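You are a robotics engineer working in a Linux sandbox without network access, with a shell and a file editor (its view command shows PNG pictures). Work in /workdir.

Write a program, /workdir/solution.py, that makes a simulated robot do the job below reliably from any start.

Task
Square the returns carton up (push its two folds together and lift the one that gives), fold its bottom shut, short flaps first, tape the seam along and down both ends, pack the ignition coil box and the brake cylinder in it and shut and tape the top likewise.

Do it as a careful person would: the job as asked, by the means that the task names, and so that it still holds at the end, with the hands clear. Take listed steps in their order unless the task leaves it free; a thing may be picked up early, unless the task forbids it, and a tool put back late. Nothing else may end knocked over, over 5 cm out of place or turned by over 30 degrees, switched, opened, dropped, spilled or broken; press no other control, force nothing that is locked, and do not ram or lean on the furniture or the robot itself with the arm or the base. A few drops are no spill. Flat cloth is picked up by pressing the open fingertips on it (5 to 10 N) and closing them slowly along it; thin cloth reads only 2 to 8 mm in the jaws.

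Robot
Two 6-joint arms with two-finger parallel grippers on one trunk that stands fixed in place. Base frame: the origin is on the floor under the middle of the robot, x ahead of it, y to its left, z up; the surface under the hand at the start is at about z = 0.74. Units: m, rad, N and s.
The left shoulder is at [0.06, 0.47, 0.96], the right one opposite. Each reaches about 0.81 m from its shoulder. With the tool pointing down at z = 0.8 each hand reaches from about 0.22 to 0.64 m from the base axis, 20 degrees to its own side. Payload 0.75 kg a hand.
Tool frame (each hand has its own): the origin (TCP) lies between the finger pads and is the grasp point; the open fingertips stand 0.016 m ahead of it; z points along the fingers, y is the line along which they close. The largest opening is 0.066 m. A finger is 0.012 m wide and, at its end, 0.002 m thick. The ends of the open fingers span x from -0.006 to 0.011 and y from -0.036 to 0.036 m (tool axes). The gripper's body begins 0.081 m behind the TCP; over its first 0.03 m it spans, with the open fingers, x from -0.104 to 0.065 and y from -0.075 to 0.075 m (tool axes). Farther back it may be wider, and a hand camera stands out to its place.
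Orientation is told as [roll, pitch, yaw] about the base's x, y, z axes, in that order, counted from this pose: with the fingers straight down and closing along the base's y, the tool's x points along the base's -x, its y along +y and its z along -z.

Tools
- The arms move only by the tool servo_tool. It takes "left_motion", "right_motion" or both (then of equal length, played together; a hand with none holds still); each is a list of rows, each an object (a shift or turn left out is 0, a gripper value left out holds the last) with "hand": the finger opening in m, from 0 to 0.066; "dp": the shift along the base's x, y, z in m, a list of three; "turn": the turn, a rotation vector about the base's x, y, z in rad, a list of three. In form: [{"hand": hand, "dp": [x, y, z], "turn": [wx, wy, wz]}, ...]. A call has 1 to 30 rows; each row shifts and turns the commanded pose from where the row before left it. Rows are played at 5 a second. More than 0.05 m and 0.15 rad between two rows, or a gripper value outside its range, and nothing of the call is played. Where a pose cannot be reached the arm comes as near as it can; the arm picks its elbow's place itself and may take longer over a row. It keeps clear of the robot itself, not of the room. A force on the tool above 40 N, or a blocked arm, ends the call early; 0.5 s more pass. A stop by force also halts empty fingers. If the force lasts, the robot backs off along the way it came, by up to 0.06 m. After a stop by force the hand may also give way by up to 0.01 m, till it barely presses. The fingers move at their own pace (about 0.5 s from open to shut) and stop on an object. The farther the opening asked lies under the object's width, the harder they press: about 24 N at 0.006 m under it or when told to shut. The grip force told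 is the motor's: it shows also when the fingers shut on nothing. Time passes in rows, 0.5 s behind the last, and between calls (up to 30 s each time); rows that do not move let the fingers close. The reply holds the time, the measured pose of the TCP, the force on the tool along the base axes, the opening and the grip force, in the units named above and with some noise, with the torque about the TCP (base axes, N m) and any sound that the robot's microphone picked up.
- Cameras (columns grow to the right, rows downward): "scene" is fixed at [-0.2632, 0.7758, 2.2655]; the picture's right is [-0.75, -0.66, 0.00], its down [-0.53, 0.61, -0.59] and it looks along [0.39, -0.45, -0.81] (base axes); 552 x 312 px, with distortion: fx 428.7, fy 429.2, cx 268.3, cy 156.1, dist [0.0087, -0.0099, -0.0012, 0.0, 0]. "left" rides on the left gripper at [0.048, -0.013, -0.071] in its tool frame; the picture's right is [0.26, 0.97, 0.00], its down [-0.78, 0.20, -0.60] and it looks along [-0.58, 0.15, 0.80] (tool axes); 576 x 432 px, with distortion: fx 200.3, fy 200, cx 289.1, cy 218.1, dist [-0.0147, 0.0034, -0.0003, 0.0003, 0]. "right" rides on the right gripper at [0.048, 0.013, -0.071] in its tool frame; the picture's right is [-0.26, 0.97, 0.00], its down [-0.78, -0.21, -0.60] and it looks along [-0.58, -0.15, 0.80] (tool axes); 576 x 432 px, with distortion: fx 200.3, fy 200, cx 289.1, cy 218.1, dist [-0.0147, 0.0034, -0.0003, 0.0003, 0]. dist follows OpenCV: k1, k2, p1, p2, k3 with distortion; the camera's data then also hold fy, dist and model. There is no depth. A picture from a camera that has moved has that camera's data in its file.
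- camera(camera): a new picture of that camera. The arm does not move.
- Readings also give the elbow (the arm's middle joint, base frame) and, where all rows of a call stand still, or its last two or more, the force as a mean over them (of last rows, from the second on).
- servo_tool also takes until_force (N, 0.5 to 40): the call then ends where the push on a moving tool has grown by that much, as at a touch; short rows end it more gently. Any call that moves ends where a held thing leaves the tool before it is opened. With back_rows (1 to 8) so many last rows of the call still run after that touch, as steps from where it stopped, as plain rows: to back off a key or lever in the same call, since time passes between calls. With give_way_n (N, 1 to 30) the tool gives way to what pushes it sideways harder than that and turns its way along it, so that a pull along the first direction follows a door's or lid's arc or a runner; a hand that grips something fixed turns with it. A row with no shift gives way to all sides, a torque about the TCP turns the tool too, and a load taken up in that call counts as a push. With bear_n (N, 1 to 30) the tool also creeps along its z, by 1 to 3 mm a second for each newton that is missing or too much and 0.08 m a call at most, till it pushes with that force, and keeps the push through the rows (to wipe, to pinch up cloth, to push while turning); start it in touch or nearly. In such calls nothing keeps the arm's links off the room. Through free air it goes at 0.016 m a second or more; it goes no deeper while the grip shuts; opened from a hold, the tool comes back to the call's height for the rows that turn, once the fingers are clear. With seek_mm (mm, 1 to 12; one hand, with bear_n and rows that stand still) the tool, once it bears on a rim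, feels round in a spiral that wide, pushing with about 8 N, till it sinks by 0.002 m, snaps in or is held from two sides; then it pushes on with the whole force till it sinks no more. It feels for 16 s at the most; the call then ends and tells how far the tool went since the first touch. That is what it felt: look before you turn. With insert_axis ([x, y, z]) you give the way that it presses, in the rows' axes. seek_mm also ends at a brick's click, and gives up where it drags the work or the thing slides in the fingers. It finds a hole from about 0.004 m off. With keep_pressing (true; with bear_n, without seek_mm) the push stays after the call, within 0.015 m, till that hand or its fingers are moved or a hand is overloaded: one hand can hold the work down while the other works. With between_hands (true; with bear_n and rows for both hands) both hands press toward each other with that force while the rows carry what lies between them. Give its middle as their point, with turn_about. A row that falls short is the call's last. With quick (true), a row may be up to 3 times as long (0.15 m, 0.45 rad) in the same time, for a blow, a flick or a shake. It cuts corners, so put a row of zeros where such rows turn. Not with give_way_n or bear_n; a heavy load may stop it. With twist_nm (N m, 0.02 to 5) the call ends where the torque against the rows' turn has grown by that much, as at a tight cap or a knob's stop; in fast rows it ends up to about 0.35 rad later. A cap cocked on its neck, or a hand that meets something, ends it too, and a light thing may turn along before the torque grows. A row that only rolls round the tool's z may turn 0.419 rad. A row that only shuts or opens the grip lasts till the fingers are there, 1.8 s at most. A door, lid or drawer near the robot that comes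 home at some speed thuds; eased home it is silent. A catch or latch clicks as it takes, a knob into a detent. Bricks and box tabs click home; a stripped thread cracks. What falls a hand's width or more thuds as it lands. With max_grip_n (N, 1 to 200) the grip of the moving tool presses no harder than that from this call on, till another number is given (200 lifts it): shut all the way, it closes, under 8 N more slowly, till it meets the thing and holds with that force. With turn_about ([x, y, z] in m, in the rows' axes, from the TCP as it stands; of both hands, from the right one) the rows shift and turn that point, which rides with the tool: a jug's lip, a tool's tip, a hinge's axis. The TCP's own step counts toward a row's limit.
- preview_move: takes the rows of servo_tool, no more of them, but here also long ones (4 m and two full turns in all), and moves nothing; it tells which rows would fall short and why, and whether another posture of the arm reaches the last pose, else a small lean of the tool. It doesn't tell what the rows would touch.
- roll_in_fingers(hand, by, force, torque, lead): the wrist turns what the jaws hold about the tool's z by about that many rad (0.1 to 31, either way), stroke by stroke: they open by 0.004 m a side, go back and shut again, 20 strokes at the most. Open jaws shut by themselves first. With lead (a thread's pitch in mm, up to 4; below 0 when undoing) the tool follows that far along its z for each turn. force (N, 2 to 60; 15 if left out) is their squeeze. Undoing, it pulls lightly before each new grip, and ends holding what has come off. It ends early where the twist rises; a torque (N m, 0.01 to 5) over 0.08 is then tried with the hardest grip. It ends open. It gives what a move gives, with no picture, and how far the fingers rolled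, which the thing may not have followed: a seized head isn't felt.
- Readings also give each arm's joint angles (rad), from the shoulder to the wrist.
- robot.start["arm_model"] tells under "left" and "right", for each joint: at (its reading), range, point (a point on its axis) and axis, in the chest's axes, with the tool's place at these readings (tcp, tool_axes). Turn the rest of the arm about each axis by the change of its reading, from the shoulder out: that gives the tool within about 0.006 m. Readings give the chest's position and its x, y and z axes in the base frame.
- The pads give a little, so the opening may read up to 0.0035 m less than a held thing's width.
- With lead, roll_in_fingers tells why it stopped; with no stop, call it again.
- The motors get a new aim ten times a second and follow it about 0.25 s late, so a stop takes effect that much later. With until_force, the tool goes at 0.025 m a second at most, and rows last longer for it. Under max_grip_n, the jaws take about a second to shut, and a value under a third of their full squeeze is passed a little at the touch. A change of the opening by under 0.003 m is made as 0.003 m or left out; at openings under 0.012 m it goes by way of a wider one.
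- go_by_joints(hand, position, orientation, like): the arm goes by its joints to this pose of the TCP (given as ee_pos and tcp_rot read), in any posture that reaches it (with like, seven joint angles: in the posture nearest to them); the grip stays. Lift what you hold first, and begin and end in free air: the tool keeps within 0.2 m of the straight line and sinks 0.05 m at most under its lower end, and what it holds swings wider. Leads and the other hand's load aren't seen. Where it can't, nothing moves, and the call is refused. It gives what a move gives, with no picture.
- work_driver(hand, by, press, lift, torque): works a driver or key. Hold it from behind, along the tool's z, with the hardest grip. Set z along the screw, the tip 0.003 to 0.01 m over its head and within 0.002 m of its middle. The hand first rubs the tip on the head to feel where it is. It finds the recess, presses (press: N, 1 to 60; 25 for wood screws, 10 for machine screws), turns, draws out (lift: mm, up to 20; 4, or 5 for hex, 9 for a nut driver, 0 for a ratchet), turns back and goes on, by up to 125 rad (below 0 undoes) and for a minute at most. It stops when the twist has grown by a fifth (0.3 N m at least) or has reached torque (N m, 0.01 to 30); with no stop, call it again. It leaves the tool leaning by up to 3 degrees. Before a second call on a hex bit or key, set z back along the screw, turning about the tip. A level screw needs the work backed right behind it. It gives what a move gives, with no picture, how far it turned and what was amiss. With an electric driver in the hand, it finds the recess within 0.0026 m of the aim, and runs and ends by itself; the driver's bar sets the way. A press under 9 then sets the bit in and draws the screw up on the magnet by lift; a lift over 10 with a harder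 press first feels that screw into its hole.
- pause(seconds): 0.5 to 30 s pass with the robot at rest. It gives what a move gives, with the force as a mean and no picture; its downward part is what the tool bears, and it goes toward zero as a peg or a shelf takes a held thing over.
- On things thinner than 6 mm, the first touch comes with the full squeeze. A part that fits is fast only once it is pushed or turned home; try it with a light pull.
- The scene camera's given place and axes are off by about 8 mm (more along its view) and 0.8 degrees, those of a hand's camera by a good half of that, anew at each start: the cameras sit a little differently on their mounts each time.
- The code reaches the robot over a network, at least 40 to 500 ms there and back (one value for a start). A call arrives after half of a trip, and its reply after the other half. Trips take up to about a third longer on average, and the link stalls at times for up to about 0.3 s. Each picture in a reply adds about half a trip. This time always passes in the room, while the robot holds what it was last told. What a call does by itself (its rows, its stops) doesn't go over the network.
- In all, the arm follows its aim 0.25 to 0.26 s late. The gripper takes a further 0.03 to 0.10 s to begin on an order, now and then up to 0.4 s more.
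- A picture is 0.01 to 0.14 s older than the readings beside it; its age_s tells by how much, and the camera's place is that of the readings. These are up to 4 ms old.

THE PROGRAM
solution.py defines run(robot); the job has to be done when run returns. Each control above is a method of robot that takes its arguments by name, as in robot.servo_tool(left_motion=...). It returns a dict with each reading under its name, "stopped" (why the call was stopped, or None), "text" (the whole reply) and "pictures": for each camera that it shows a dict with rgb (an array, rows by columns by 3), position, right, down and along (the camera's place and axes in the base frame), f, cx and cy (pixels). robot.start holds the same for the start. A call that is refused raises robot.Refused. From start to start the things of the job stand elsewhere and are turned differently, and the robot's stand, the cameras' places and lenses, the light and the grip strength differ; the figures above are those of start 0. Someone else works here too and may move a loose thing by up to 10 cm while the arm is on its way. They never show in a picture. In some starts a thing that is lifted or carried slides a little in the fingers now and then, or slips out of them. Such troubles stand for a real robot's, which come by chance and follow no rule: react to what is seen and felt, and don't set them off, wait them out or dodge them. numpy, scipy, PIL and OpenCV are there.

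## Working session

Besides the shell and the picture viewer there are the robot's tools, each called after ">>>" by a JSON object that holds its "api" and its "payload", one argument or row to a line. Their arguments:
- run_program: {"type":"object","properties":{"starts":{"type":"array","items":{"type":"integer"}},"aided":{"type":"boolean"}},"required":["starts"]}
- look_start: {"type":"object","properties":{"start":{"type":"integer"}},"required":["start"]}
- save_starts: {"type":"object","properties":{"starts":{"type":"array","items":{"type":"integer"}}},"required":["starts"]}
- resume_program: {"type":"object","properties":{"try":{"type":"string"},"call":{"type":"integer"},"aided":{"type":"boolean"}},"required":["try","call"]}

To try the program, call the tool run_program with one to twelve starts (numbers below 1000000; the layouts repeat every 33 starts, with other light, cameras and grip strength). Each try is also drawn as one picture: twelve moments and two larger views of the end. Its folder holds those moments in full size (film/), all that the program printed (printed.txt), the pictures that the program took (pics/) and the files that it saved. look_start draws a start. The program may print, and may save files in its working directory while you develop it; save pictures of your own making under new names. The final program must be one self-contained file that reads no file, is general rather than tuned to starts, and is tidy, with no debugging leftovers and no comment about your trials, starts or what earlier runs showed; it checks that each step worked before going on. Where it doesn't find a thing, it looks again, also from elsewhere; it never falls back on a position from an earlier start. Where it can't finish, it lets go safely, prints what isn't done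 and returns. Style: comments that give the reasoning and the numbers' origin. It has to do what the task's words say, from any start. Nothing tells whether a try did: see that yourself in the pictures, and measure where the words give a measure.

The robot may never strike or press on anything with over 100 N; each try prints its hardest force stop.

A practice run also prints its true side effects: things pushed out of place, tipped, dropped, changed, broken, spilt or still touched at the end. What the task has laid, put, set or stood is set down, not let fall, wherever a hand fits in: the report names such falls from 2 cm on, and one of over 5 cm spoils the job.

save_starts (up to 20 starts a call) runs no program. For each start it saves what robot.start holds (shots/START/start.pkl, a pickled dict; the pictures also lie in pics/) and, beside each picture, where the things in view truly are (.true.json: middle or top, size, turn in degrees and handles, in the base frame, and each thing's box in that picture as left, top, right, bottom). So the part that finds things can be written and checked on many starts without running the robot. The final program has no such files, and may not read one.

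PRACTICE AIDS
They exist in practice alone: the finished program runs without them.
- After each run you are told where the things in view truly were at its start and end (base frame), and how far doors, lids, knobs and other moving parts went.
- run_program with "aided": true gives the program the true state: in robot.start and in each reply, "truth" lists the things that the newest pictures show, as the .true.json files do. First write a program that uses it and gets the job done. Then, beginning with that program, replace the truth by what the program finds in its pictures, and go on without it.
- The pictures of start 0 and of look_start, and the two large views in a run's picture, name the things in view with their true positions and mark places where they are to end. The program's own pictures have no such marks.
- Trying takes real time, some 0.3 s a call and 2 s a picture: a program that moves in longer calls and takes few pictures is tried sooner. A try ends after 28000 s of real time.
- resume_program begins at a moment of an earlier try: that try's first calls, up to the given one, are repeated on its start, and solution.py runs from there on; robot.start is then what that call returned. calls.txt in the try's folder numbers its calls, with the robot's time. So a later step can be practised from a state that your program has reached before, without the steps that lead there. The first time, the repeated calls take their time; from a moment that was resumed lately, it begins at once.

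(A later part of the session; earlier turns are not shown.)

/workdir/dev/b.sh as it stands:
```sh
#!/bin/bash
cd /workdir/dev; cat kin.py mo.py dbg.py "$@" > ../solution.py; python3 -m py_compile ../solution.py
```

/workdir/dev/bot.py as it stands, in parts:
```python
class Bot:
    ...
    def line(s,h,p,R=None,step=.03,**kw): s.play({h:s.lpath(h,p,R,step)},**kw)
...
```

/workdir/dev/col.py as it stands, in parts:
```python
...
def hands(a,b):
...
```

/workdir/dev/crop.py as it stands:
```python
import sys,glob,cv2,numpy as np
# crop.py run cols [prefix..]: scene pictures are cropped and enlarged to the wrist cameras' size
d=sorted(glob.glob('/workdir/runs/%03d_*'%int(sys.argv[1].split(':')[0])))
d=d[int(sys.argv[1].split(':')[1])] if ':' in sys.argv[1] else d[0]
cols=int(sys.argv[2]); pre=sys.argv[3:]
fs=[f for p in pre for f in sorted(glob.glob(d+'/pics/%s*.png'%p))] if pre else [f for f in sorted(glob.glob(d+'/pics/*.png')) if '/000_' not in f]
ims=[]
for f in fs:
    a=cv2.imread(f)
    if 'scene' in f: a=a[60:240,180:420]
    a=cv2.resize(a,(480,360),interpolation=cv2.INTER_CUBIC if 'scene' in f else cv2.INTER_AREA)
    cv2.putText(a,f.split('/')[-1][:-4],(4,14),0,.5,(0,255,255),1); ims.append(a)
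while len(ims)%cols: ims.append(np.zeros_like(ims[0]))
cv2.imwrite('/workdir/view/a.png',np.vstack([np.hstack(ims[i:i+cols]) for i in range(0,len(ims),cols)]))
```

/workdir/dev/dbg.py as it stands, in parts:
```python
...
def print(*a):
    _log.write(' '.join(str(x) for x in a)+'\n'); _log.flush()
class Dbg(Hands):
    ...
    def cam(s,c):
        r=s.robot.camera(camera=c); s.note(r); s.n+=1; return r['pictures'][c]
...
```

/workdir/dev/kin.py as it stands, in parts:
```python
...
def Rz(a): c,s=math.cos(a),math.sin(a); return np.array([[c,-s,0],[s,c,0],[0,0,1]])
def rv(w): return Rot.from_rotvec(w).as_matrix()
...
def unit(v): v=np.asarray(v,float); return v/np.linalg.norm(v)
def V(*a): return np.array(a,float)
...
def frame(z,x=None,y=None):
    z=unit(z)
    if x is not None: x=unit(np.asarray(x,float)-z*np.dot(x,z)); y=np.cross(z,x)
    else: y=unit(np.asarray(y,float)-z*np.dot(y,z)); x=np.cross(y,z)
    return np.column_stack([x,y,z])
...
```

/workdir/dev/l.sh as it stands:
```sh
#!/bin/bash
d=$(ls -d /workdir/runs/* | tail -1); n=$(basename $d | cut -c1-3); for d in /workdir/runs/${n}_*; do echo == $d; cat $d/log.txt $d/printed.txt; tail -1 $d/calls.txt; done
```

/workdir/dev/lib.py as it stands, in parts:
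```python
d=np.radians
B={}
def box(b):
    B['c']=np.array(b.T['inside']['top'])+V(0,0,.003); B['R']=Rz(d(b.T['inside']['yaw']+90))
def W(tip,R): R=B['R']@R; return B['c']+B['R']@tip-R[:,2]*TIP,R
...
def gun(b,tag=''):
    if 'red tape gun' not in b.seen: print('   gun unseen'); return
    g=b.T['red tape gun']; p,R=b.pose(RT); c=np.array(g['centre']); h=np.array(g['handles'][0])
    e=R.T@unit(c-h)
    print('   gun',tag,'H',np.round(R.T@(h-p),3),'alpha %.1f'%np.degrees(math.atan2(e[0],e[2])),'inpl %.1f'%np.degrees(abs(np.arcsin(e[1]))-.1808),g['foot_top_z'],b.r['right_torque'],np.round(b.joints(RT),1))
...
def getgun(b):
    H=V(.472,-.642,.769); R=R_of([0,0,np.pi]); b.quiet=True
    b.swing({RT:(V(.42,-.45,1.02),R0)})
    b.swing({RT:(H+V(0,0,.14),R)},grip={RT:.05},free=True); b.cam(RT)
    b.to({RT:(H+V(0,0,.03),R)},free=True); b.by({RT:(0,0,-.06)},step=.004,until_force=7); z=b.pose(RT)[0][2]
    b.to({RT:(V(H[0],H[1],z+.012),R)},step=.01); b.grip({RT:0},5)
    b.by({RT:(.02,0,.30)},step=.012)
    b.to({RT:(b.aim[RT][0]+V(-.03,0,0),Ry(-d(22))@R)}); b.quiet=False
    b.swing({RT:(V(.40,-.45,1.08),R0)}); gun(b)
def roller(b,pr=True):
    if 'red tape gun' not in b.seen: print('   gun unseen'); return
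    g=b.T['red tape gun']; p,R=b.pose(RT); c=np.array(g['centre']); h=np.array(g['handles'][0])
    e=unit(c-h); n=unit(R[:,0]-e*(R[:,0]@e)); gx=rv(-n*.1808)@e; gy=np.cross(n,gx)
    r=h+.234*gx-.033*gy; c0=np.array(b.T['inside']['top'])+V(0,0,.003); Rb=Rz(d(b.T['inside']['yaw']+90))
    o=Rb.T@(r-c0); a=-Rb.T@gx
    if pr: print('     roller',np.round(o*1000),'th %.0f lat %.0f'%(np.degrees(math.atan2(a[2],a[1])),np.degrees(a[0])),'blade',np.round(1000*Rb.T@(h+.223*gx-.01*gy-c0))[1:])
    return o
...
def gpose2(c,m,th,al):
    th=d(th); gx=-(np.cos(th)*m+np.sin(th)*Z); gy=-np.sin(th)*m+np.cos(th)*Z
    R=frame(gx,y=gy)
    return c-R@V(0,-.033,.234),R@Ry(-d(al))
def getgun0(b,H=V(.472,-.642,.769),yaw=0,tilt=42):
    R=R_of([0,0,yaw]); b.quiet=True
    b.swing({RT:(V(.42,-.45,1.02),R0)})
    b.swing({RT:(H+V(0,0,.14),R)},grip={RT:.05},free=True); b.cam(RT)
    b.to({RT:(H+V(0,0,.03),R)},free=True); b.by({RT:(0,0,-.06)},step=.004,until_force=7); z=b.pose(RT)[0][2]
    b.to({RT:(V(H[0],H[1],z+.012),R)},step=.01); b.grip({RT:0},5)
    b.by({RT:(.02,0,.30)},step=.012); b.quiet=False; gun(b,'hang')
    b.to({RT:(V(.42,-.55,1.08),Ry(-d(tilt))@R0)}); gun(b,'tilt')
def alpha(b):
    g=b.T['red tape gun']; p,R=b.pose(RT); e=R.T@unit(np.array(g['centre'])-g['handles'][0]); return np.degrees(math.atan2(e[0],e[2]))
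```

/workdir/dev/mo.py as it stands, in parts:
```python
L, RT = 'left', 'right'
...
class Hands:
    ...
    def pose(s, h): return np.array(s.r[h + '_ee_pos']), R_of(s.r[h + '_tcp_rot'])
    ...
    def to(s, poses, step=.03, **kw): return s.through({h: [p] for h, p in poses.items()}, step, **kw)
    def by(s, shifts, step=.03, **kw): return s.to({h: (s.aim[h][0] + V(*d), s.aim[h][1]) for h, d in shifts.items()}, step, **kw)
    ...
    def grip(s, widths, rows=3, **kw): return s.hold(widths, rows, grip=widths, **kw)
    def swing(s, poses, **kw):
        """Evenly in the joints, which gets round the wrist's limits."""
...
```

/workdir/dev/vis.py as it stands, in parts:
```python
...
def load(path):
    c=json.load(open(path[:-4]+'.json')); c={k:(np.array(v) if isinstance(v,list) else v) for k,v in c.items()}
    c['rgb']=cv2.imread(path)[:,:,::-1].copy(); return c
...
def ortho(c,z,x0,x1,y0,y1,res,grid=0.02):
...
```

View /workdir/view/a.png

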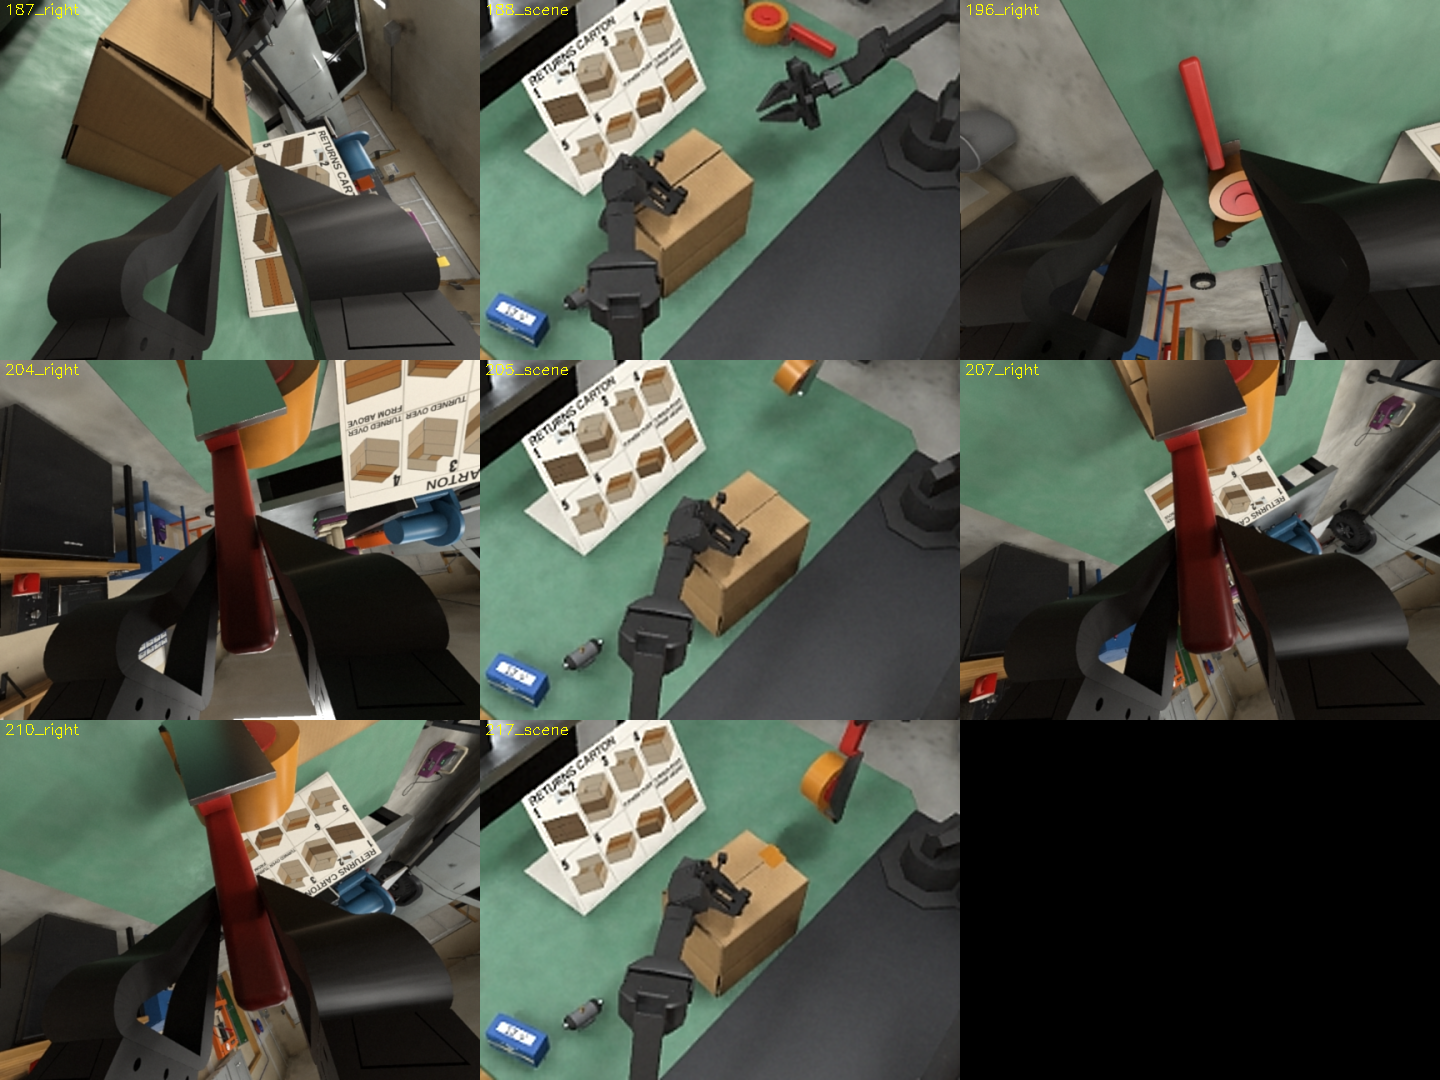

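```bash
cd /workdir/dev; python3 - <<'E'
s=open('lib.py').read()
s=s.replace("e=unit(c-h); n=unit(R[:,0]-e*(R[:,0]@e)); gx=rv(-n*.1808)@e; gy=np.cross(n,gx)",
"e=unit(c-h); n=unit(np.cross(e,R[:,1])); gx=rv(-n*.1808)@e; gy=np.cross(n,gx)")
s=s.replace("b.by({RT:(0,0,-.06)},step=.004,until_force=7); z=b.pose(RT)[0][2]\n    b.to({RT:(V(H[0],H[1],z+.012),R)},step=.01); b.grip({RT:0},5)\n    b.by({RT:(.02,0,.30)},step=.012); b.quiet=False; gun(b,'hang')",
"b.to({RT:(V(H[0],H[1],.748),R)},step=.006); z=b.pose(RT)[0][2]; print('touch',z)\n    b.to({RT:(V(H[0],H[1],z+.012),R)},step=.01); b.grip({RT:0},5)\n    b.by({RT:(.02,0,.30)},step=.012); b.quiet=False; gun(b,'hang')")
s=s.replace("math.atan2(a[2],a[1])","math.atan2(a[2],-a[1])")
open('lib.py','w').write(s)
E
cat > t31.py <<'E'
def run(robot):
    b=Dbg(robot); b.cam('scene'); box(b)
    b.by({L:(0,0,-.008)},step=.004)
    for i in range(3): b.by({L:(-.026,-.04,0)},step=.006)
    getgun0(b); b.cam(RT); b.cam('scene'); box(b); al=alpha(b)
    m=B['R']@V(0,-1,0); off=V(0,0,0)
    def G(y,z,th): return gpose2(B['c']+B['R']@(V(0,y,z)+off),m,th,al)
    b.swing({RT:G(-.10,.08,72)},free=True); b.cam(RT)
    b.to({RT:G(-.075,.05,72)},step=.01,free=True)
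    o=roller(b); off=V(0,-.075,.05)-o
    b.to({RT:G(-.075,.04,72)},step=.01); roller(b)
    for y,z in [(-.075,.008),(-.12,.008),(-.14,.005),(-.14,-.02),(-.16,.05)]:
        b.to({RT:G(y,z,72)},step=.004); roller(b)
    b.cam('scene')
    b.by({RT:(0,-.08,0)})
    b.by({L:(0,0,.06)},step=.01,free=True); box(b)
    az,el=45,42
    R=frame(-V(-np.sin(d(az))*np.cos(d(el)),np.cos(d(az))*np.cos(d(el)),np.sin(d(el))),x=-Z)
    b.swing({L:W(V(-.06,.09,.07),R)},grip={L:0},free=True)
    b.to({L:W(V(-.06,.09,.02),R)},free=True); b.to({L:W(V(-.06,.09,-.004),R)},step=.004); b.cam(L)
    for i in range(4): b.by({L:(.002,-.037,0)},step=.006)
    b.cam('scene')
E
./b.sh lib.py t31.py
```

```text
(no output)
```

>>> {"api": "resume_program", "payload": {
  "try": "042_start0",
  "call": 159,
  "aided": true
}}

```text
start 0: the program ran to its end; ended at 307 s after 37 calls; force stops 0; side effects: returns front bottom is still touched; returns gun is still touched; picture: runs/057_start0/film.png
truly, at the start (base frame, m): returns carton middle [0.352, -0.065, 0.742], turned -90.0 degrees; ignition coil box middle [0.461, 0.373, 0.767], turned -166.0 degrees; returns carton inside top [0.307, -0.065, 0.828], turned -90.0 degrees; brake cylinder middle [0.409, 0.245, 0.763], turned 80.0 degrees; returns carton left wall middle [0.352, -0.03, 0.749], turned to 2.0 degrees (shut 90.0, open 0.0); returns carton left bottom flap middle [0.262, -0.03, 0.749], turned to 0.0 degrees (shut 90.0, open 0.0); returns carton front bottom flap middle [0.258, -0.065, 0.742], turned to 0.0 degrees (shut 90.0, open 0.0); returns carton left top flap middle [0.442, -0.03, 0.749], turned to 0.0 degrees (shut 90.0, open 0.0); returns carton front top flap middle [0.446, -0.065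, 0.742], turned to 0.0 degrees (shut 90.0, open 0.0); returns carton back wall middle [0.352, -0.235, 0.752], turned to 178.0 degrees (shut 90.0, open 0.0); returns carton back bottom flap middle [0.258, -0.235, 0.752], turned to 0.0 degrees (shut 90.0, open 0.0); returns carton back top flap middle [0.446, -0.235, 0.752], turned to 0.0 degrees (shut 90.0, open 0.0); carton leaflet middle [0.682, -0.15, 0.873], turned -90.0 degrees
truly, at the end (base frame, m): returns carton middle [0.198, -0.093, 0.876], turned -95.0 degrees; ignition coil box middle [0.461, 0.373, 0.767], turned -166.0 degrees; brake cylinder middle [0.409, 0.245, 0.763], turned 80.0 degrees; returns carton front bottom flap middle [0.241, -0.097, 0.927], turned to 90.3 degrees (shut 90.0, open 0.0); returns carton back bottom flap middle [0.327, -0.111, 0.927], turned to 90.2 degrees (shut 90.0, open 0.0); returns carton left bottom flap middle [0.29, -0.025, 0.923], turned to 90.0 degrees (shut 90.0, open 0.0); red tape gun middle [0.297, -0.343, 1.126], turned 88.0 degrees; returns carton back wall middle [0.371, -0.114, 0.876], turned to 92.3 degrees (shut 90.0, open 0.0); returns carton front top flap middle [0.199, -0.093, 0.783], turned to 1.3 degrees (shut 90.0, open 0.0); returns carton left wall middle [0.295, 0.018, 0.876], turned to 87.7 degrees (shut 90.0, open 0.0); returns carton left top flap middle [0.295, 0.018, 0.787], turned to -0.0 degrees (shut 90.0, open 0.0); carton leaflet middle [0.682, -0.15, 0.873], turned -90.0 degrees
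truly, parts that move: returns carton left wall turns from 90 (shut) to 0 (open) degrees: 2 at the start, 2 to 88 on the way, 87.7 at the end; returns carton left bottom flap turns from 90 (shut) to 0 (open) degrees: 0 at the start, 0 to 90 on the way, 90 at the end; returns carton front bottom flap turns from 90 (shut) to 0 (open) degrees: 0 at the start, 0 to 90.3 on the way, 90.3 at the end; returns carton left top flap turns from 90 (shut) to 0 (open) degrees: 0 at the start, 0 to 0 on the way, -0 at the end; returns carton front top flap turns from 90 (shut) to 0 (open) degrees: 0 at the start, -0.1 to 7.3 on the way, 1.3 at the end; returns carton back wall turns from 90 (shut) to 0 (open) degrees: 178 at the start, 92 to 178 on the way, 92.3 at the end; returns carton back bottom flap turns from 90 (shut) to 0 (open) degrees: 0 at the start, 0 to 90.3 on the way, 90.2 at the end; returns carton back top flap turns from 90 (shut) to 0 (open) degrees: 0 at the start, 0 to 0 on the way, 0 at the end
```

```bash
cd /workdir; dev/l.sh | sed 's/ t:.*//' ; python3 dev/crop.py 57 3 2
```

```text
== /workdir/runs/057_start0
#2 t241 L(358,39,940) e0,0,-2 r1 F0,2,18 w65 c[.36,.011,.921] y-6 W87.8 b:l90,r90,f90,b90
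#3 t243 L(344,6,940) e12,7,-2 r1 F-1,8,15 w65 c[.347,-.021,.921] y-6 W88 b:l90,r90,f90,b90
#4 t245 L(320,-32,940) e14,9,-2 r2 F1,8,14 w65 c[.323,-.059,.921] y-6 W87.9 b:l90,r90,f90,b90
#5 t247 L(295,-74,940) e15,7,-1 r1 F0,9,14 w66 c[.299,-.099,.921] y-6 W87.7 b:l90,r90,f90,b90
touch 0.7567
   gun hang H [-0.009 -0.001  0.014] alpha -14.7 inpl 1.3 [0.802, 1.115] [-0.19, 0.02, 0.03] [-0.4  0.4  1.  -0.   1.7 -0.4]
#14 t269 R(419,-548,1072) e-1,2,-8 r2 F6,-3,0 w22 c[.299,-.1,.921] y-6 W87.7 b:l90,r90,f90,b90
   gun tilt H [-0.007 -0.003  0.019] alpha 27.2 inpl 1.0 [0.816, 1.129] [-0.14, 0.33, 0.04] [-0.3 -0.4  2.1  0.3  0.8 -0.5]
#17 t272 R(282,-236,1230) e-2,5,-7 r2 F-2,-5,-12 w22 c[.299,-.1,.921] y-6 W87.7 b:l90,r90,f90,b90
#19 t273 R(287,-215,1206) e0,0,0 r0 F1,1,0 w22 c[.299,-.1,.921] y-6 W87.7 b:l90,r90,f90,b90
     roller [ -4. -61.  36.] th 70 lat 3 blade [-44.  54.]
#20 t274 R(291,-229,1209) e2,0,-2 r0 F3,5,1 w22 c[.299,-.1,.921] y-6 W87.7 b:l90,r90,f90,b90
     roller [  2. -76.  39.] th 71 lat 3 blade [-58.  57.]
  NOTE ['heard: rip']
#21 t277 R(291,-231,1187) e2,-2,8 r2 F3,4,8 w22 c[.299,-.1,.921] y-6 W87.7 b:l90,r90,f90,b90
     roller [  7. -72.  18.] th 69 lat 2 blade [-54.  36.]
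  NOTE ['heard: rip, rip']
#22 t280 R(285,-274,1184) e0,0,6 r3 F2,5,7 w22 c[.299,-.1,.921] y-6 W87.7 b:l90,r90,f90,b90
     roller [   4. -109.   18.] th 68 lat 2 blade [-92.  37.]
#23 t281 R(282,-292,1184) e0,2,8 r3 F2,3,8 w22 c[.299,-.101,.921] y-6 W87.7 b:l90,r90,f90,b90
     roller [   8. -122.   18.] th 67 lat 1 blade [-106.   37.]
#24 t283 R(287,-302,1175) e4,-8,25 r5 F-1,-4,27 w22 c[.299,-.101,.921] y-6 W87.7 b:l90,r90,f90,b90
     roller [   5. -136.   11.] th 68 lat 3 blade [-119.   30.]
#25 t288 R(281,-314,1219) e1,0,-2 r1 F-3,-2,-11 w22 c[.299,-.101,.921] y-6 W87.7 b:l90,r90,f90,b90
     roller [   3. -158.   52.] th 70 lat 3 blade [-140.   70.]
  NOTE ['heard: snap']
#27 t289 R(285,-397,1221) e4,-3,0 r1 F4,2,1 w22 c[.299,-.101,.921] y-6 W87.7 b:l90,r90,f90,b90
#28 t291 L(274,-74,978) e-5,7,-24 r3 F1,-1,-4 w66 c[.285,-.1,.921] y-5 W87.7 b:l90,r90,f90,b90
#29 t296 L(224,6,998) e-1,2,-6 r1 F2,-8,-1 w0 c[.285,-.1,.921] y-5 W87.7 b:l90,r90,f90,b90
#30 t297 L(224,3,954) e-2,-1,-1 r0 F0,-1,2 w0 c[.285,-.1,.921] y-5 W87.7 b:l90,r90,f90,b90
#31 t299 L(226,-4,948) e0,-8,17 r3 F-1,0,16 w0 c[.285,-.1,.921] y-5 W87.7 b:l90,r90,f90,b90
#33 t301 L(231,-39,948) e4,-6,18 r3 F0,6,13 w0 W87.7 b:l90,r90,f90,b90
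#34 t303 L(232,-76,948) e3,-6,18 r3 F0,5,12 w0 W87.7 b:l90,r90,f90,b90
#35 t305 L(234,-113,949) e3,-6,18 r2 F0,6,11 w0 W87.7 b:l90,r90,f90,b90
#36 t307 L(237,-149,949) e3,-5,18 r2 F-1,7,10 w0 W87.7 b:l90,r90,f90,b90
196 307.1 s camera
```

```bash
cd /workdir; ls runs/057_start0/pics/*.png | xargs -n1 basename | tr '\n' ' '; python3 dev/crop.py 57 3 21 22
```

```text
188_right.png 189_scene.png 197_right.png 205_right.png 206_scene.png 208_right.png 217_scene.png 223_left.png 229_scene.png 
```

View /workdir/view/a.png

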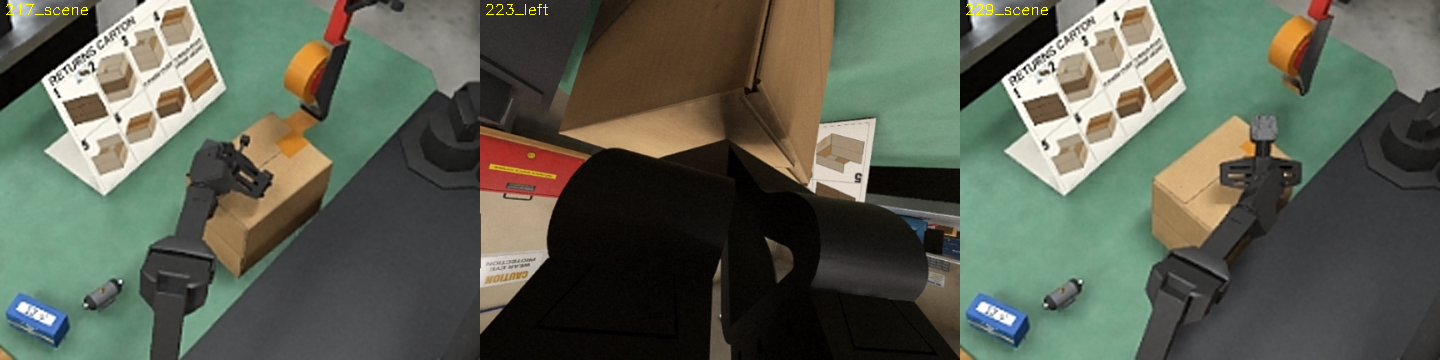

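```bash
cd /workdir/dev; cat > t32.py <<'E'
def run(robot):
    b=Dbg(robot); b.cam('scene'); box(b)
    b.by({L:(0,0,.07)},step=.01,free=True); b.by({L:(0,.1,0)},free=True); b.cam('scene'); box(b)
    R=frame(V(0,-np.cos(d(35)),-np.sin(d(35))),x=-Z)
    b.swing({L:W(V(0,.19,.04),R)},free=True); b.to({L:W(V(0,.15,-.05),R)},free=True)
    b.to({L:W(V(0,.124,-.05),R)},step=.006)
    B['c']=V(.305,-.235,B['c'][2]); B['R']=Rz(d(3))
    b.to({L:W(V(0,.124,-.05),R)},step=.008); b.by({L:(0,.04,0)}); b.by({L:(0,.03,.12)}); b.cam('scene'); box(b)
    az,el=50,48
    R=frame(-V(-np.sin(d(az))*np.cos(d(el)),np.cos(d(az))*np.cos(d(el)),np.sin(d(el))),x=-Z)
    b.swing({L:W(V(-.062,.095,.07),R)},grip={L:0},free=True)
    b.to({L:W(V(-.062,.095,.02),R)},free=True); b.to({L:W(V(-.062,.095,-.010),R)},step=.004)
    b.cam(RT); al=alpha(b); print(al)
    m=B['R']@V(0,-1,0); off=V(0,0,0)
    def G(y,z,th): return gpose2(B['c']+B['R']@(V(0,y,z)+off),m,th,al)
    b.to({RT:G(.155,.07,72)},free=True); roller(b)
    b.to({RT:G(.155,-.04,93)},step=.01,free=True)
    o=roller(b); off=V(0,.155,-.04)-o; b.cam(L); b.cam('scene')
    for y,z,th in [(.115,-.043,93),(.115,-.025,93),(.115,-.008,90),(.14,-.005,88),(.14,.028,72),(.112,.028,70),(.112,.008,70),(.06,.008,60),(0,.008,50),(-.06,.008,40),(-.12,.008,35),(-.145,.008,35),(-.145,-.012,35),(-.115,-.015,35),(-.115,-.03,35),(-.115,-.045,35),(-.12,-.045,50),(-.125,-.045,62)]:
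        b.to({RT:G(y,z,th)},step=.004); roller(b)
    b.to({RT:G(-.19,-.03,62)},step=.01); b.to({RT:G(-.25,.05,62)},step=.02)
    b.by({L:(-.02,.02,.08)},step=.01); b.by({L:(0,.15,0)})
    b.cam('scene'); b.cam(L)
E
./b.sh lib.py t32.py
```

```text
(no output)
```

>>> {"api": "resume_program", "payload": {
  "try": "057_start0",
  "call": 186,
  "aided": true
}}

```text
start 0: the program ran to its end; ended at 384 s after 43 calls; force stops 0; side effects: returns gun is still touched; picture: runs/058_start0/film.png
truly, at the start (base frame, m): returns carton middle [0.352, -0.065, 0.742], turned -90.0 degrees; ignition coil box middle [0.461, 0.373, 0.767], turned -166.0 degrees; returns carton inside top [0.307, -0.065, 0.828], turned -90.0 degrees; brake cylinder middle [0.409, 0.245, 0.763], turned 80.0 degrees; returns carton left wall middle [0.352, -0.03, 0.749], turned to 2.0 degrees (shut 90.0, open 0.0); returns carton left bottom flap middle [0.262, -0.03, 0.749], turned to 0.0 degrees (shut 90.0, open 0.0); returns carton front bottom flap middle [0.258, -0.065, 0.742], turned to 0.0 degrees (shut 90.0, open 0.0); returns carton left top flap middle [0.442, -0.03, 0.749], turned to 0.0 degrees (shut 90.0, open 0.0); returns carton front top flap middle [0.446, -0.065, 0.742], turned to 0.0 degrees (shut 90.0, open 0.0); returns carton back wall middle [0.352, -0.235, 0.752], turned to 178.0 degrees (shut 90.0, open 0.0); returns carton back bottom flap middle [0.258, -0.235, 0.752], turned to 0.0 degrees (shut 90.0, open 0.0); returns carton back top flap middle [0.446, -0.235, 0.752], turned to 0.0 degrees (shut 90.0, open 0.0); carton leaflet middle [0.682, -0.15, 0.873], turned -90.0 degrees
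truly, at the end (base frame, m): returns carton middle [0.193, -0.236, 0.876], turned -87.0 degrees; ignition coil box middle [0.461, 0.373, 0.767], turned -166.0 degrees; returns carton inside top [0.279, -0.231, 0.921], turned -87.0 degrees; brake cylinder middle [0.409, 0.245, 0.763], turned 80.0 degrees; red tape gun middle [0.316, -0.514, 1.12], turned 88.0 degrees; returns carton left wall middle [0.273, -0.113, 0.876], turned to 87.8 degrees (shut 90.0, open 0.0); returns carton left bottom flap middle [0.274, -0.156, 0.923], turned to 90.0 degrees (shut 90.0, open 0.0); returns carton left top flap middle [0.273, -0.113, 0.787], turned to -0.0 degrees (shut 90.0, open 0.0); returns carton front bottom flap middle [0.236, -0.233, 0.927], turned to 90.3 degrees (shut 90.0, open 0.0); returns carton back bottom flap middle [0.323, -0.235, 0.927], turned to 89.9 degrees (shut 90.0, open 0.0); returns carton front top flap middle [0.193, -0.236, 0.783], turned to 0.5 degrees (shut 90.0, open 0.0)
truly, parts that move: returns carton left wall turns from 90 (shut) to 0 (open) degrees: 2 at the start, 2 to 88 on the way, 87.8 at the end; returns carton left bottom flap turns from 90 (shut) to 0 (open) degrees: 0 at the start, 0 to 90 on the way, 90 at the end; returns carton front bottom flap turns from 90 (shut) to 0 (open) degrees: 0 at the start, 0 to 90.3 on the way, 90.3 at the end; returns carton left top flap turns from 90 (shut) to 0 (open) degrees: 0 at the start, 0 to 0 on the way, -0 at the end; returns carton front top flap turns from 90 (shut) to 0 (open) degrees: 0 at the start, -1.7 to 7.3 on the way, 0.5 at the end; returns carton back wall turns from 90 (shut) to 0 (open) degrees: 178 at the start, 92 to 178 on the way, 92.3 at the end; returns carton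 back bottom flap turns from 90 (shut) to 0 (open) degrees: 0 at the start, 0 to 90.3 on the way, 89.9 at the end; returns carton back top flap turns from 90 (shut) to 0 (open) degrees: 0 at the start, 0 to 0 on the way, 0 at the end
```

```bash
cd /workdir; dev/l.sh | sed 's/ W8.*//' ; python3 dev/crop.py 58 3
```

```text
== /workdir/runs/058_start0
#2 t291 L(276,-75,980) e-18,0,-30 r4 F1,0,-5 w66 c[.288,-.099,.921] y-5
#3 t293 L(288,22,1003) e-6,-3,-8 r1 F5,-7,0 w66 c[.288,-.099,.921] y-5
#5 t298 L(304,104,969) e-2,0,-4 r1 F7,-5,-2 w66 c[.288,-.099,.921] y-5
#6 t300 L(300,63,883) e-2,-1,0 r0 F-3,4,2 w66 c[.288,-.099,.921] y-5
#7 t301 L(300,38,883) e1,0,0 r0 F-4,5,3 w66 c[.288,-.099,.921] y-5
#8 t305 L(298,-99,882) e0,-1,-1 r0 F-4,7,3 w66 c[.276,-.231,.921] y3
#9 t306 L(298,-58,884) e0,0,0 r0 F4,-8,-3 w66 c[.276,-.232,.921] y3
#10 t308 L(298,-27,1002) e0,1,-2 r0 F0,-1,-4 w66 c[.276,-.232,.921] y3
#12 t312 L(197,-134,1005) e-3,0,-1 r0 F0,13,-3 w0 c[.276,-.232,.921] y3
#13 t313 L(199,-136,957) e-1,-2,2 r0 F0,-2,4 w0 c[.276,-.232,.921] y3
#14 t315 L(204,-137,950) e3,-3,24 r3 F-1,0,20 w0 c[.281,-.235,.921] y3
31.361954121293053
#16 t318 R(265,-116,1221) e-5,2,-5 r1 F-2,-8,-11 w22 c[.281,-.235,.921] y3
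     roller [ -5. 170.  53.] th 71 lat 1 blade [188.  71.]
#17 t321 R(264,-32,1116) e-2,0,0 r1 F-2,-12,-9 w22 c[.281,-.235,.921] y3
     roller [ -5. 166. -56.] th 91 lat 2 blade [190. -46.]
#20 t325 R(270,-78,1129) e-3,5,0 r1 F4,15,1 w22
     roller [  1. 133. -46.] th 88 lat 1 blade [156. -34.]
#21 t326 R(271,-79,1147) e-2,4,0 r2 F-3,-8,-11 w22
     roller [  2. 134. -28.] th 88 lat 1 blade [156. -16.]
#22 t328 R(272,-90,1164) e-2,6,-2 r1 F2,11,0 w22
     roller [  4. 134. -11.] th 85 lat 1 blade [156.   2.]
#23 t330 R(274,-79,1169) e0,0,-1 r0 F-2,-10,-11 w22
     roller [  4. 141.  -6.] th 86 lat 2 blade [163.   7.]
#24 t334 R(279,-143,1200) e2,1,-1 r1 F3,9,3 w22
     roller [  8. 142.  31.] th 71 lat 1 blade [161.  49.]
#25 t337 R(282,-179,1199) e3,1,0 r1 F3,7,2 w22
     roller [  7. 115.  28.] th 69 lat 2 blade [132.  47.]
  NOTE ['heard: rip']
#26 t339 R(281,-181,1186) e2,-1,7 r1 F3,6,5 w22
     roller [  8. 120.  17.] th 68 lat 1 blade [138.  36.]
  NOTE ['heard: rip']
#27 t344 R(286,-271,1170) e3,1,2 r1 F3,4,3 w22
     roller [14. 76. 19.] th 57 lat -0 blade [89. 40.]
#28 t350 R(291,-370,1150) e2,-2,1 r1 F2,1,-1 w22
     roller [21.  5. 19.] th 49 lat -1 blade [15. 42.]
  NOTE ['heard: snap']
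#29 t355 R(294,-460,1125) e1,0,1 r1 F-2,3,-5 w22
     roller [ 21. -56.  19.] th 40 lat -1 blade [-50.  43.]
#30 t360 R(299,-534,1112) e1,2,3 r1 F-2,4,-6 w22
     roller [  23. -117.   19.] th 35 lat -1 blade [-112.   44.]
#31 t362 R(300,-561,1111) e1,0,2 r0 F-1,6,-8 w22
     roller [  23. -147.   14.] th 37 lat -1 blade [-142.   39.]
#32 t364 R(299,-561,1093) e0,0,4 r0 F1,-1,-1 w22
     roller [  22. -148.   -5.] th 37 lat -1 blade [-143.   20.]
#33 t366 R(297,-536,1088) e0,-5,1 r2 F2,-10,-1 w23
     roller [  30. -143.  -28.] th 43 lat -3 blade [-135.   -4.]
#34 t367 R(298,-536,1073) e1,-5,2 r2 F1,-4,0 w23
     roller [  33. -141.  -41.] th 42 lat -4 blade [-134.  -17.]
#35 t369 R(299,-535,1059) e2,-5,3 r2 F0,-5,0 w23
     roller [  32. -143.  -57.] th 43 lat -3 blade [-135.  -33.]
#36 t372 R(296,-490,1096) e1,-2,1 r1 F0,-2,-7 w23
     roller [  29. -145.  -51.] th 56 lat -3 blade [-132.  -29.]
#37 t375 R(295,-454,1120) e2,-6,3 r2 F-1,-5,-4 w23
     roller [  30. -157.  -46.] th 69 lat -3 blade [-140.  -27.]
#38 t377 R(296,-514,1134) e0,-1,2 r1 F-3,2,-8 w23
#39 t379 R(300,-573,1214) e0,0,1 r0 F-1,4,-11 w23
#40 t382 L(184,-111,1006) e3,3,0 r1 F0,0,-4 w0
#41 t383 L(184,36,1004) e4,0,-2 r1 F0,-8,0 w0
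229 383.5 s camera
```

View /workdir/view/a.png

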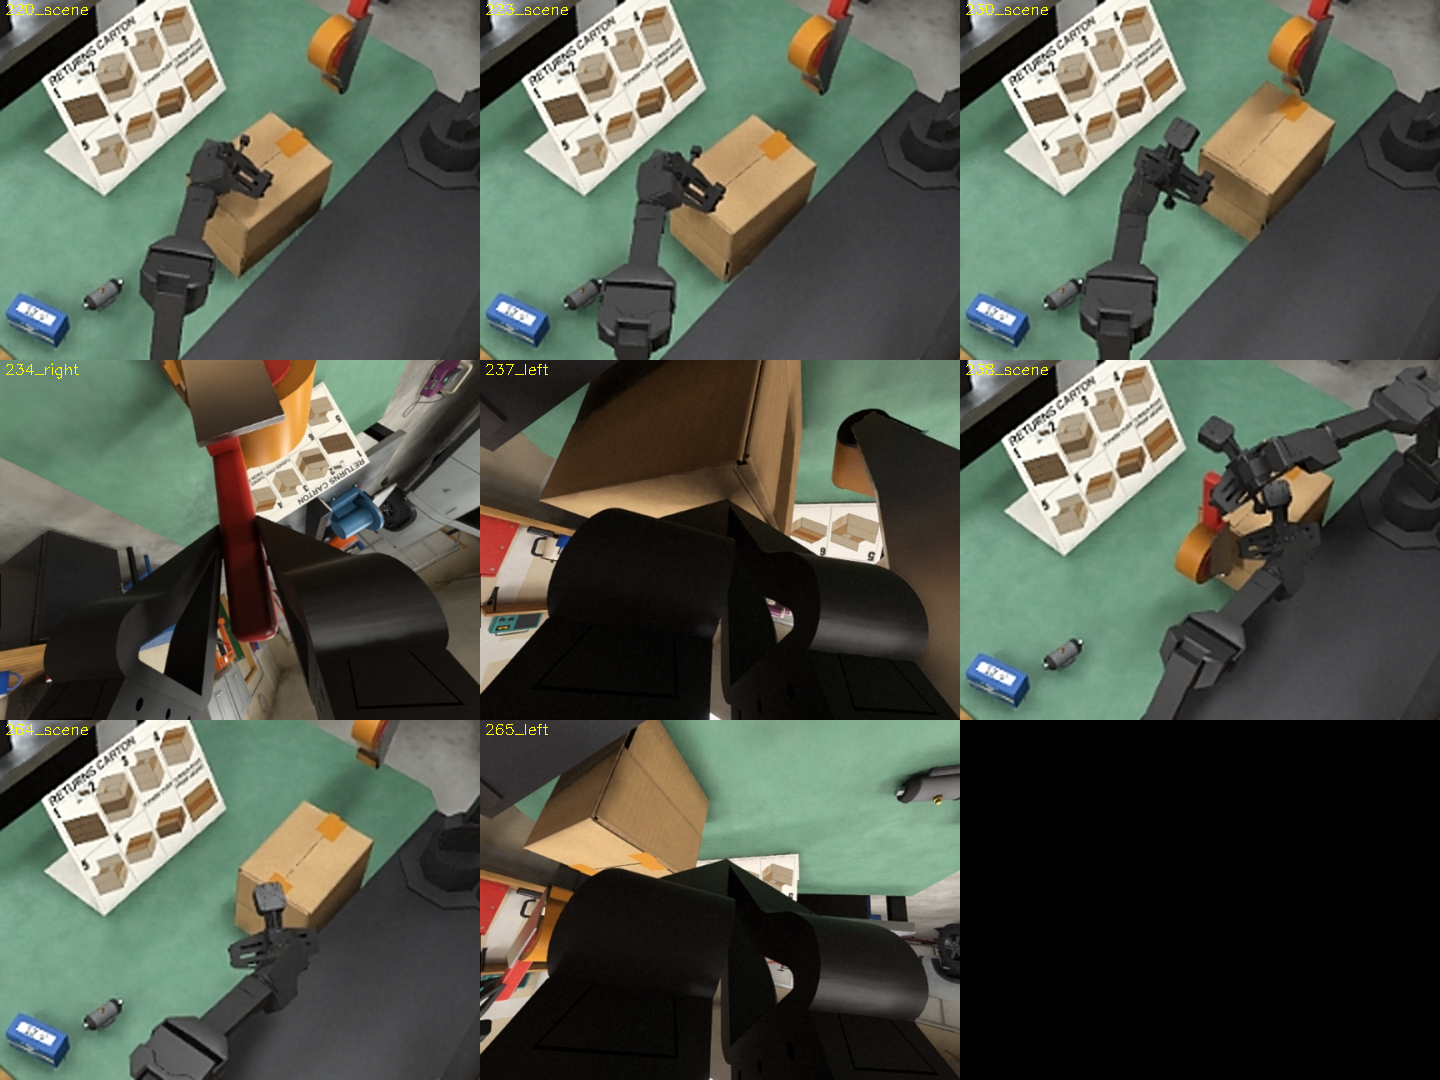

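```bash
cd /workdir
python3 - <<'E'
import json
t=json.load(open('shots/0/pics/000_scene.true.json'))
print(t.keys())
for x in t['things']: print(x)
print(json.load(open('shots/0/pics/000_right.json')))
import numpy as np
P=np.array([json.load(open(f'shots/{s}/pics/000_scene.json'))['position']+[json.load(open(f'shots/{s}/pics/000_scene.json'))['f']] for s in range(33)]); print(P.min(0),P.max(0))
E
```

```text
dict_keys(['time_s', 'things'])
{'name': 'returns carton', 'centre': [0.352, -0.065, 0.742], 'size': [0.24, 0.101, 0.004], 'yaw': -90.0, 'tilt': 0, 'foot_top_z': [0.74, 0.743]}
{'name': 'ignition coil box', 'centre': [0.461, 0.373, 0.767], 'size': [0.11, 0.05, 0.055], 'yaw': -166.0, 'tilt': 0, 'foot_top_z': [0.74, 0.795], 'box': [182, 207, 214, 234]}
{'name': 'returns carton inside', 'top': [0.307, -0.065, 0.828], 'size': [0.228, 0.158], 'yaw': -90.0}
{'name': 'brake cylinder', 'centre': [0.409, 0.245, 0.763], 'size': [0.092, 0.038, 0.046], 'yaw': 80.0, 'tilt': 0, 'foot_top_z': [0.74, 0.786], 'box': [221, 199, 238, 215]}
{'name': 'returns carton left wall', 'centre': [0.352, -0.03, 0.749], 'moves': 'turns', 'axis': [-1.0, 0.0, 0.0], 'pivot': [0.352, -0.115, 0.75], 'now': 2.0, 'shut_open': [90.0, 0.0], 'box': [265, 155, 307, 193]}
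{'name': 'returns carton left bottom flap', 'centre': [0.262, -0.03, 0.749], 'handles': [[0.227, -0.057, 0.75]], 'moves': 'turns', 'axis': [0.0, -1.0, 0.03], 'pivot': [0.305, -0.03, 0.749], 'now': 0.0, 'shut_open': [90.0, 0.0], 'box': [282, 167, 323, 204]}
{'name': 'returns carton front bottom flap', 'centre': [0.258, -0.065, 0.742], 'handles': [[0.223, -0.026, 0.742]], 'moves': 'turns', 'axis': [0.0, 1.0, 0.0], 'pivot': [0.301, -0.065, 0.742], 'now': 0.0, 'shut_open': [90.0, 0.0], 'box': [283, 168, 333, 205]}
{'name': 'returns carton left top flap', 'centre': [0.442, -0.03, 0.749], 'handles': [[0.477, -0.03, 0.749]], 'moves': 'turns', 'axis': [0.0, 1.0, -0.03], 'pivot': [0.399, -0.03, 0.749], 'now': 0.0, 'shut_open': [90.0, 0.0], 'box': [253, 145, 290, 179]}
{'name': 'returns carton front top flap', 'centre': [0.446, -0.065, 0.742], 'handles': [[0.481, -0.065, 0.742]], 'moves': 'turns', 'axis': [0.0, -1.0, 0.0], 'pivot': [0.403, -0.065, 0.742], 'now': 0.0, 'shut_open': [90.0, 0.0], 'box': [255, 144, 290, 178]}
{'name': 'returns carton back wall', 'centre': [0.352, -0.235, 0.752], 'moves': 'turns', 'axis': [-1.0, 0.0, 0.0], 'pivot': [0.352, -0.355, 0.75], 'now': 178.0, 'shut_open': [90.0, 0.0], 'box': [290, 123, 341, 168]}
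{'name': 'returns carton back bottom flap', 'centre': [0.258, -0.235, 0.752], 'handles': [[0.223, -0.274, 0.752]], 'moves': 'turns', 'axis': [0.0, -1.0, 0.0], 'pivot': [0.301, -0.235, 0.752], 'now': 0.0, 'shut_open': [90.0, 0.0], 'box': [309, 135, 356, 178]}
{'name': 'returns carton back top flap', 'centre': [0.446, -0.235, 0.752], 'handles': [[0.481, -0.235, 0.752]], 'moves': 'turns', 'axis': [0.0, 1.0, 0.0], 'pivot': [0.403, -0.235, 0.752], 'now': 0.0, 'shut_open': [90.0, 0.0], 'box': [276, 115, 322, 154]}
{'name': 'carton leaflet', 'centre': [0.682, -0.15, 0.873], 'size': [0.42, 0.193, 0.265], 'yaw': -90.0, 'tilt': 0, 'foot_top_z': [0.74, 1.005], 'box': [200, 48, 289, 147]}
{'position': [0.298, -0.0562, 1.082], 'right': [0.2519, 0.9676, -0.0169], 'down': [0.7826, -0.1934, 0.5917], 'along': [0.5693, -0.1624, -0.8059], 'f': 200.3, 'cx': 289.1, 'cy': 218.1, 'fy': 200.0, 'dist': [-0.0147, 0.0034, -0.0003, 0.0003, 0], 'model': 'radial', 'age_s': 0.019}
[ -0.4075  -1.2799   1.2145 280.1   ] [4.2400e-01 1.2729e+00 2.2655e+00 4.2870e+02]
```

```bash
cd /workdir; python3 - <<'E'
import cv2,numpy as np
ims=[cv2.imread(f'shots/{s}/pics/000_scene.png') for s in (3,4,7,11,14,17,22,28,29)]
cv2.imwrite('view/a.png',np.vstack([np.hstack(ims[i:i+3]) for i in range(0,9,3)]))
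E
```

```text
(no output)
```

View /workdir/view/a.png

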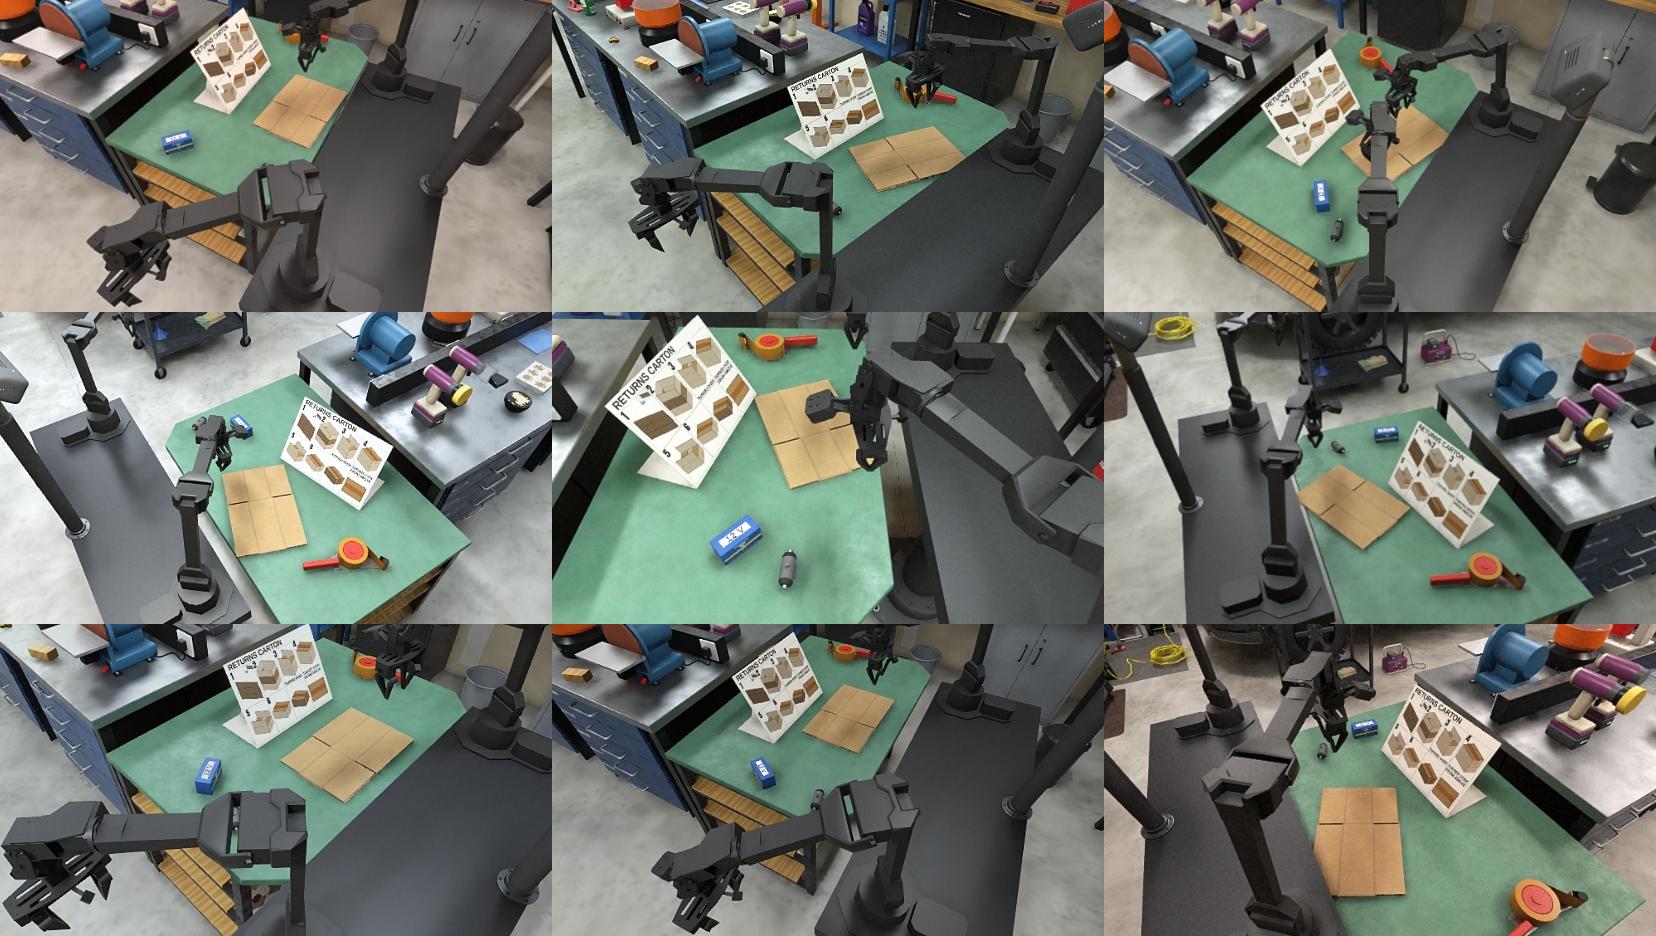

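```bash
cd /workdir/dev; cat > a.py <<'E'
from vis import *
ims=[]
for s in range(33):
    c=load(f'../shots/{s}/pics/000_scene.png')
    im=ortho(c,.74,.1,.9,-.85,.55,.004,grid=0)
    for x in (.185,.30,.40): cv2.line(im,(int((x-.1)/.004),0),(int((x-.1)/.004),400),(255,255,0),1)
    for y in (0,-.35): cv2.line(im,(0,int((.55-y)/.004)),(400,int((.55-y)/.004)),(255,255,0),1)
    cv2.putText(im,str(s),(4,20),0,.7,(0,0,255),2); ims.append(im)
cv2.imwrite('../view/a.png',np.vstack([np.hstack(ims[i:i+11]) for i in range(0,33,11)]))
E
python3 a.py
```

```text
(no output)
```

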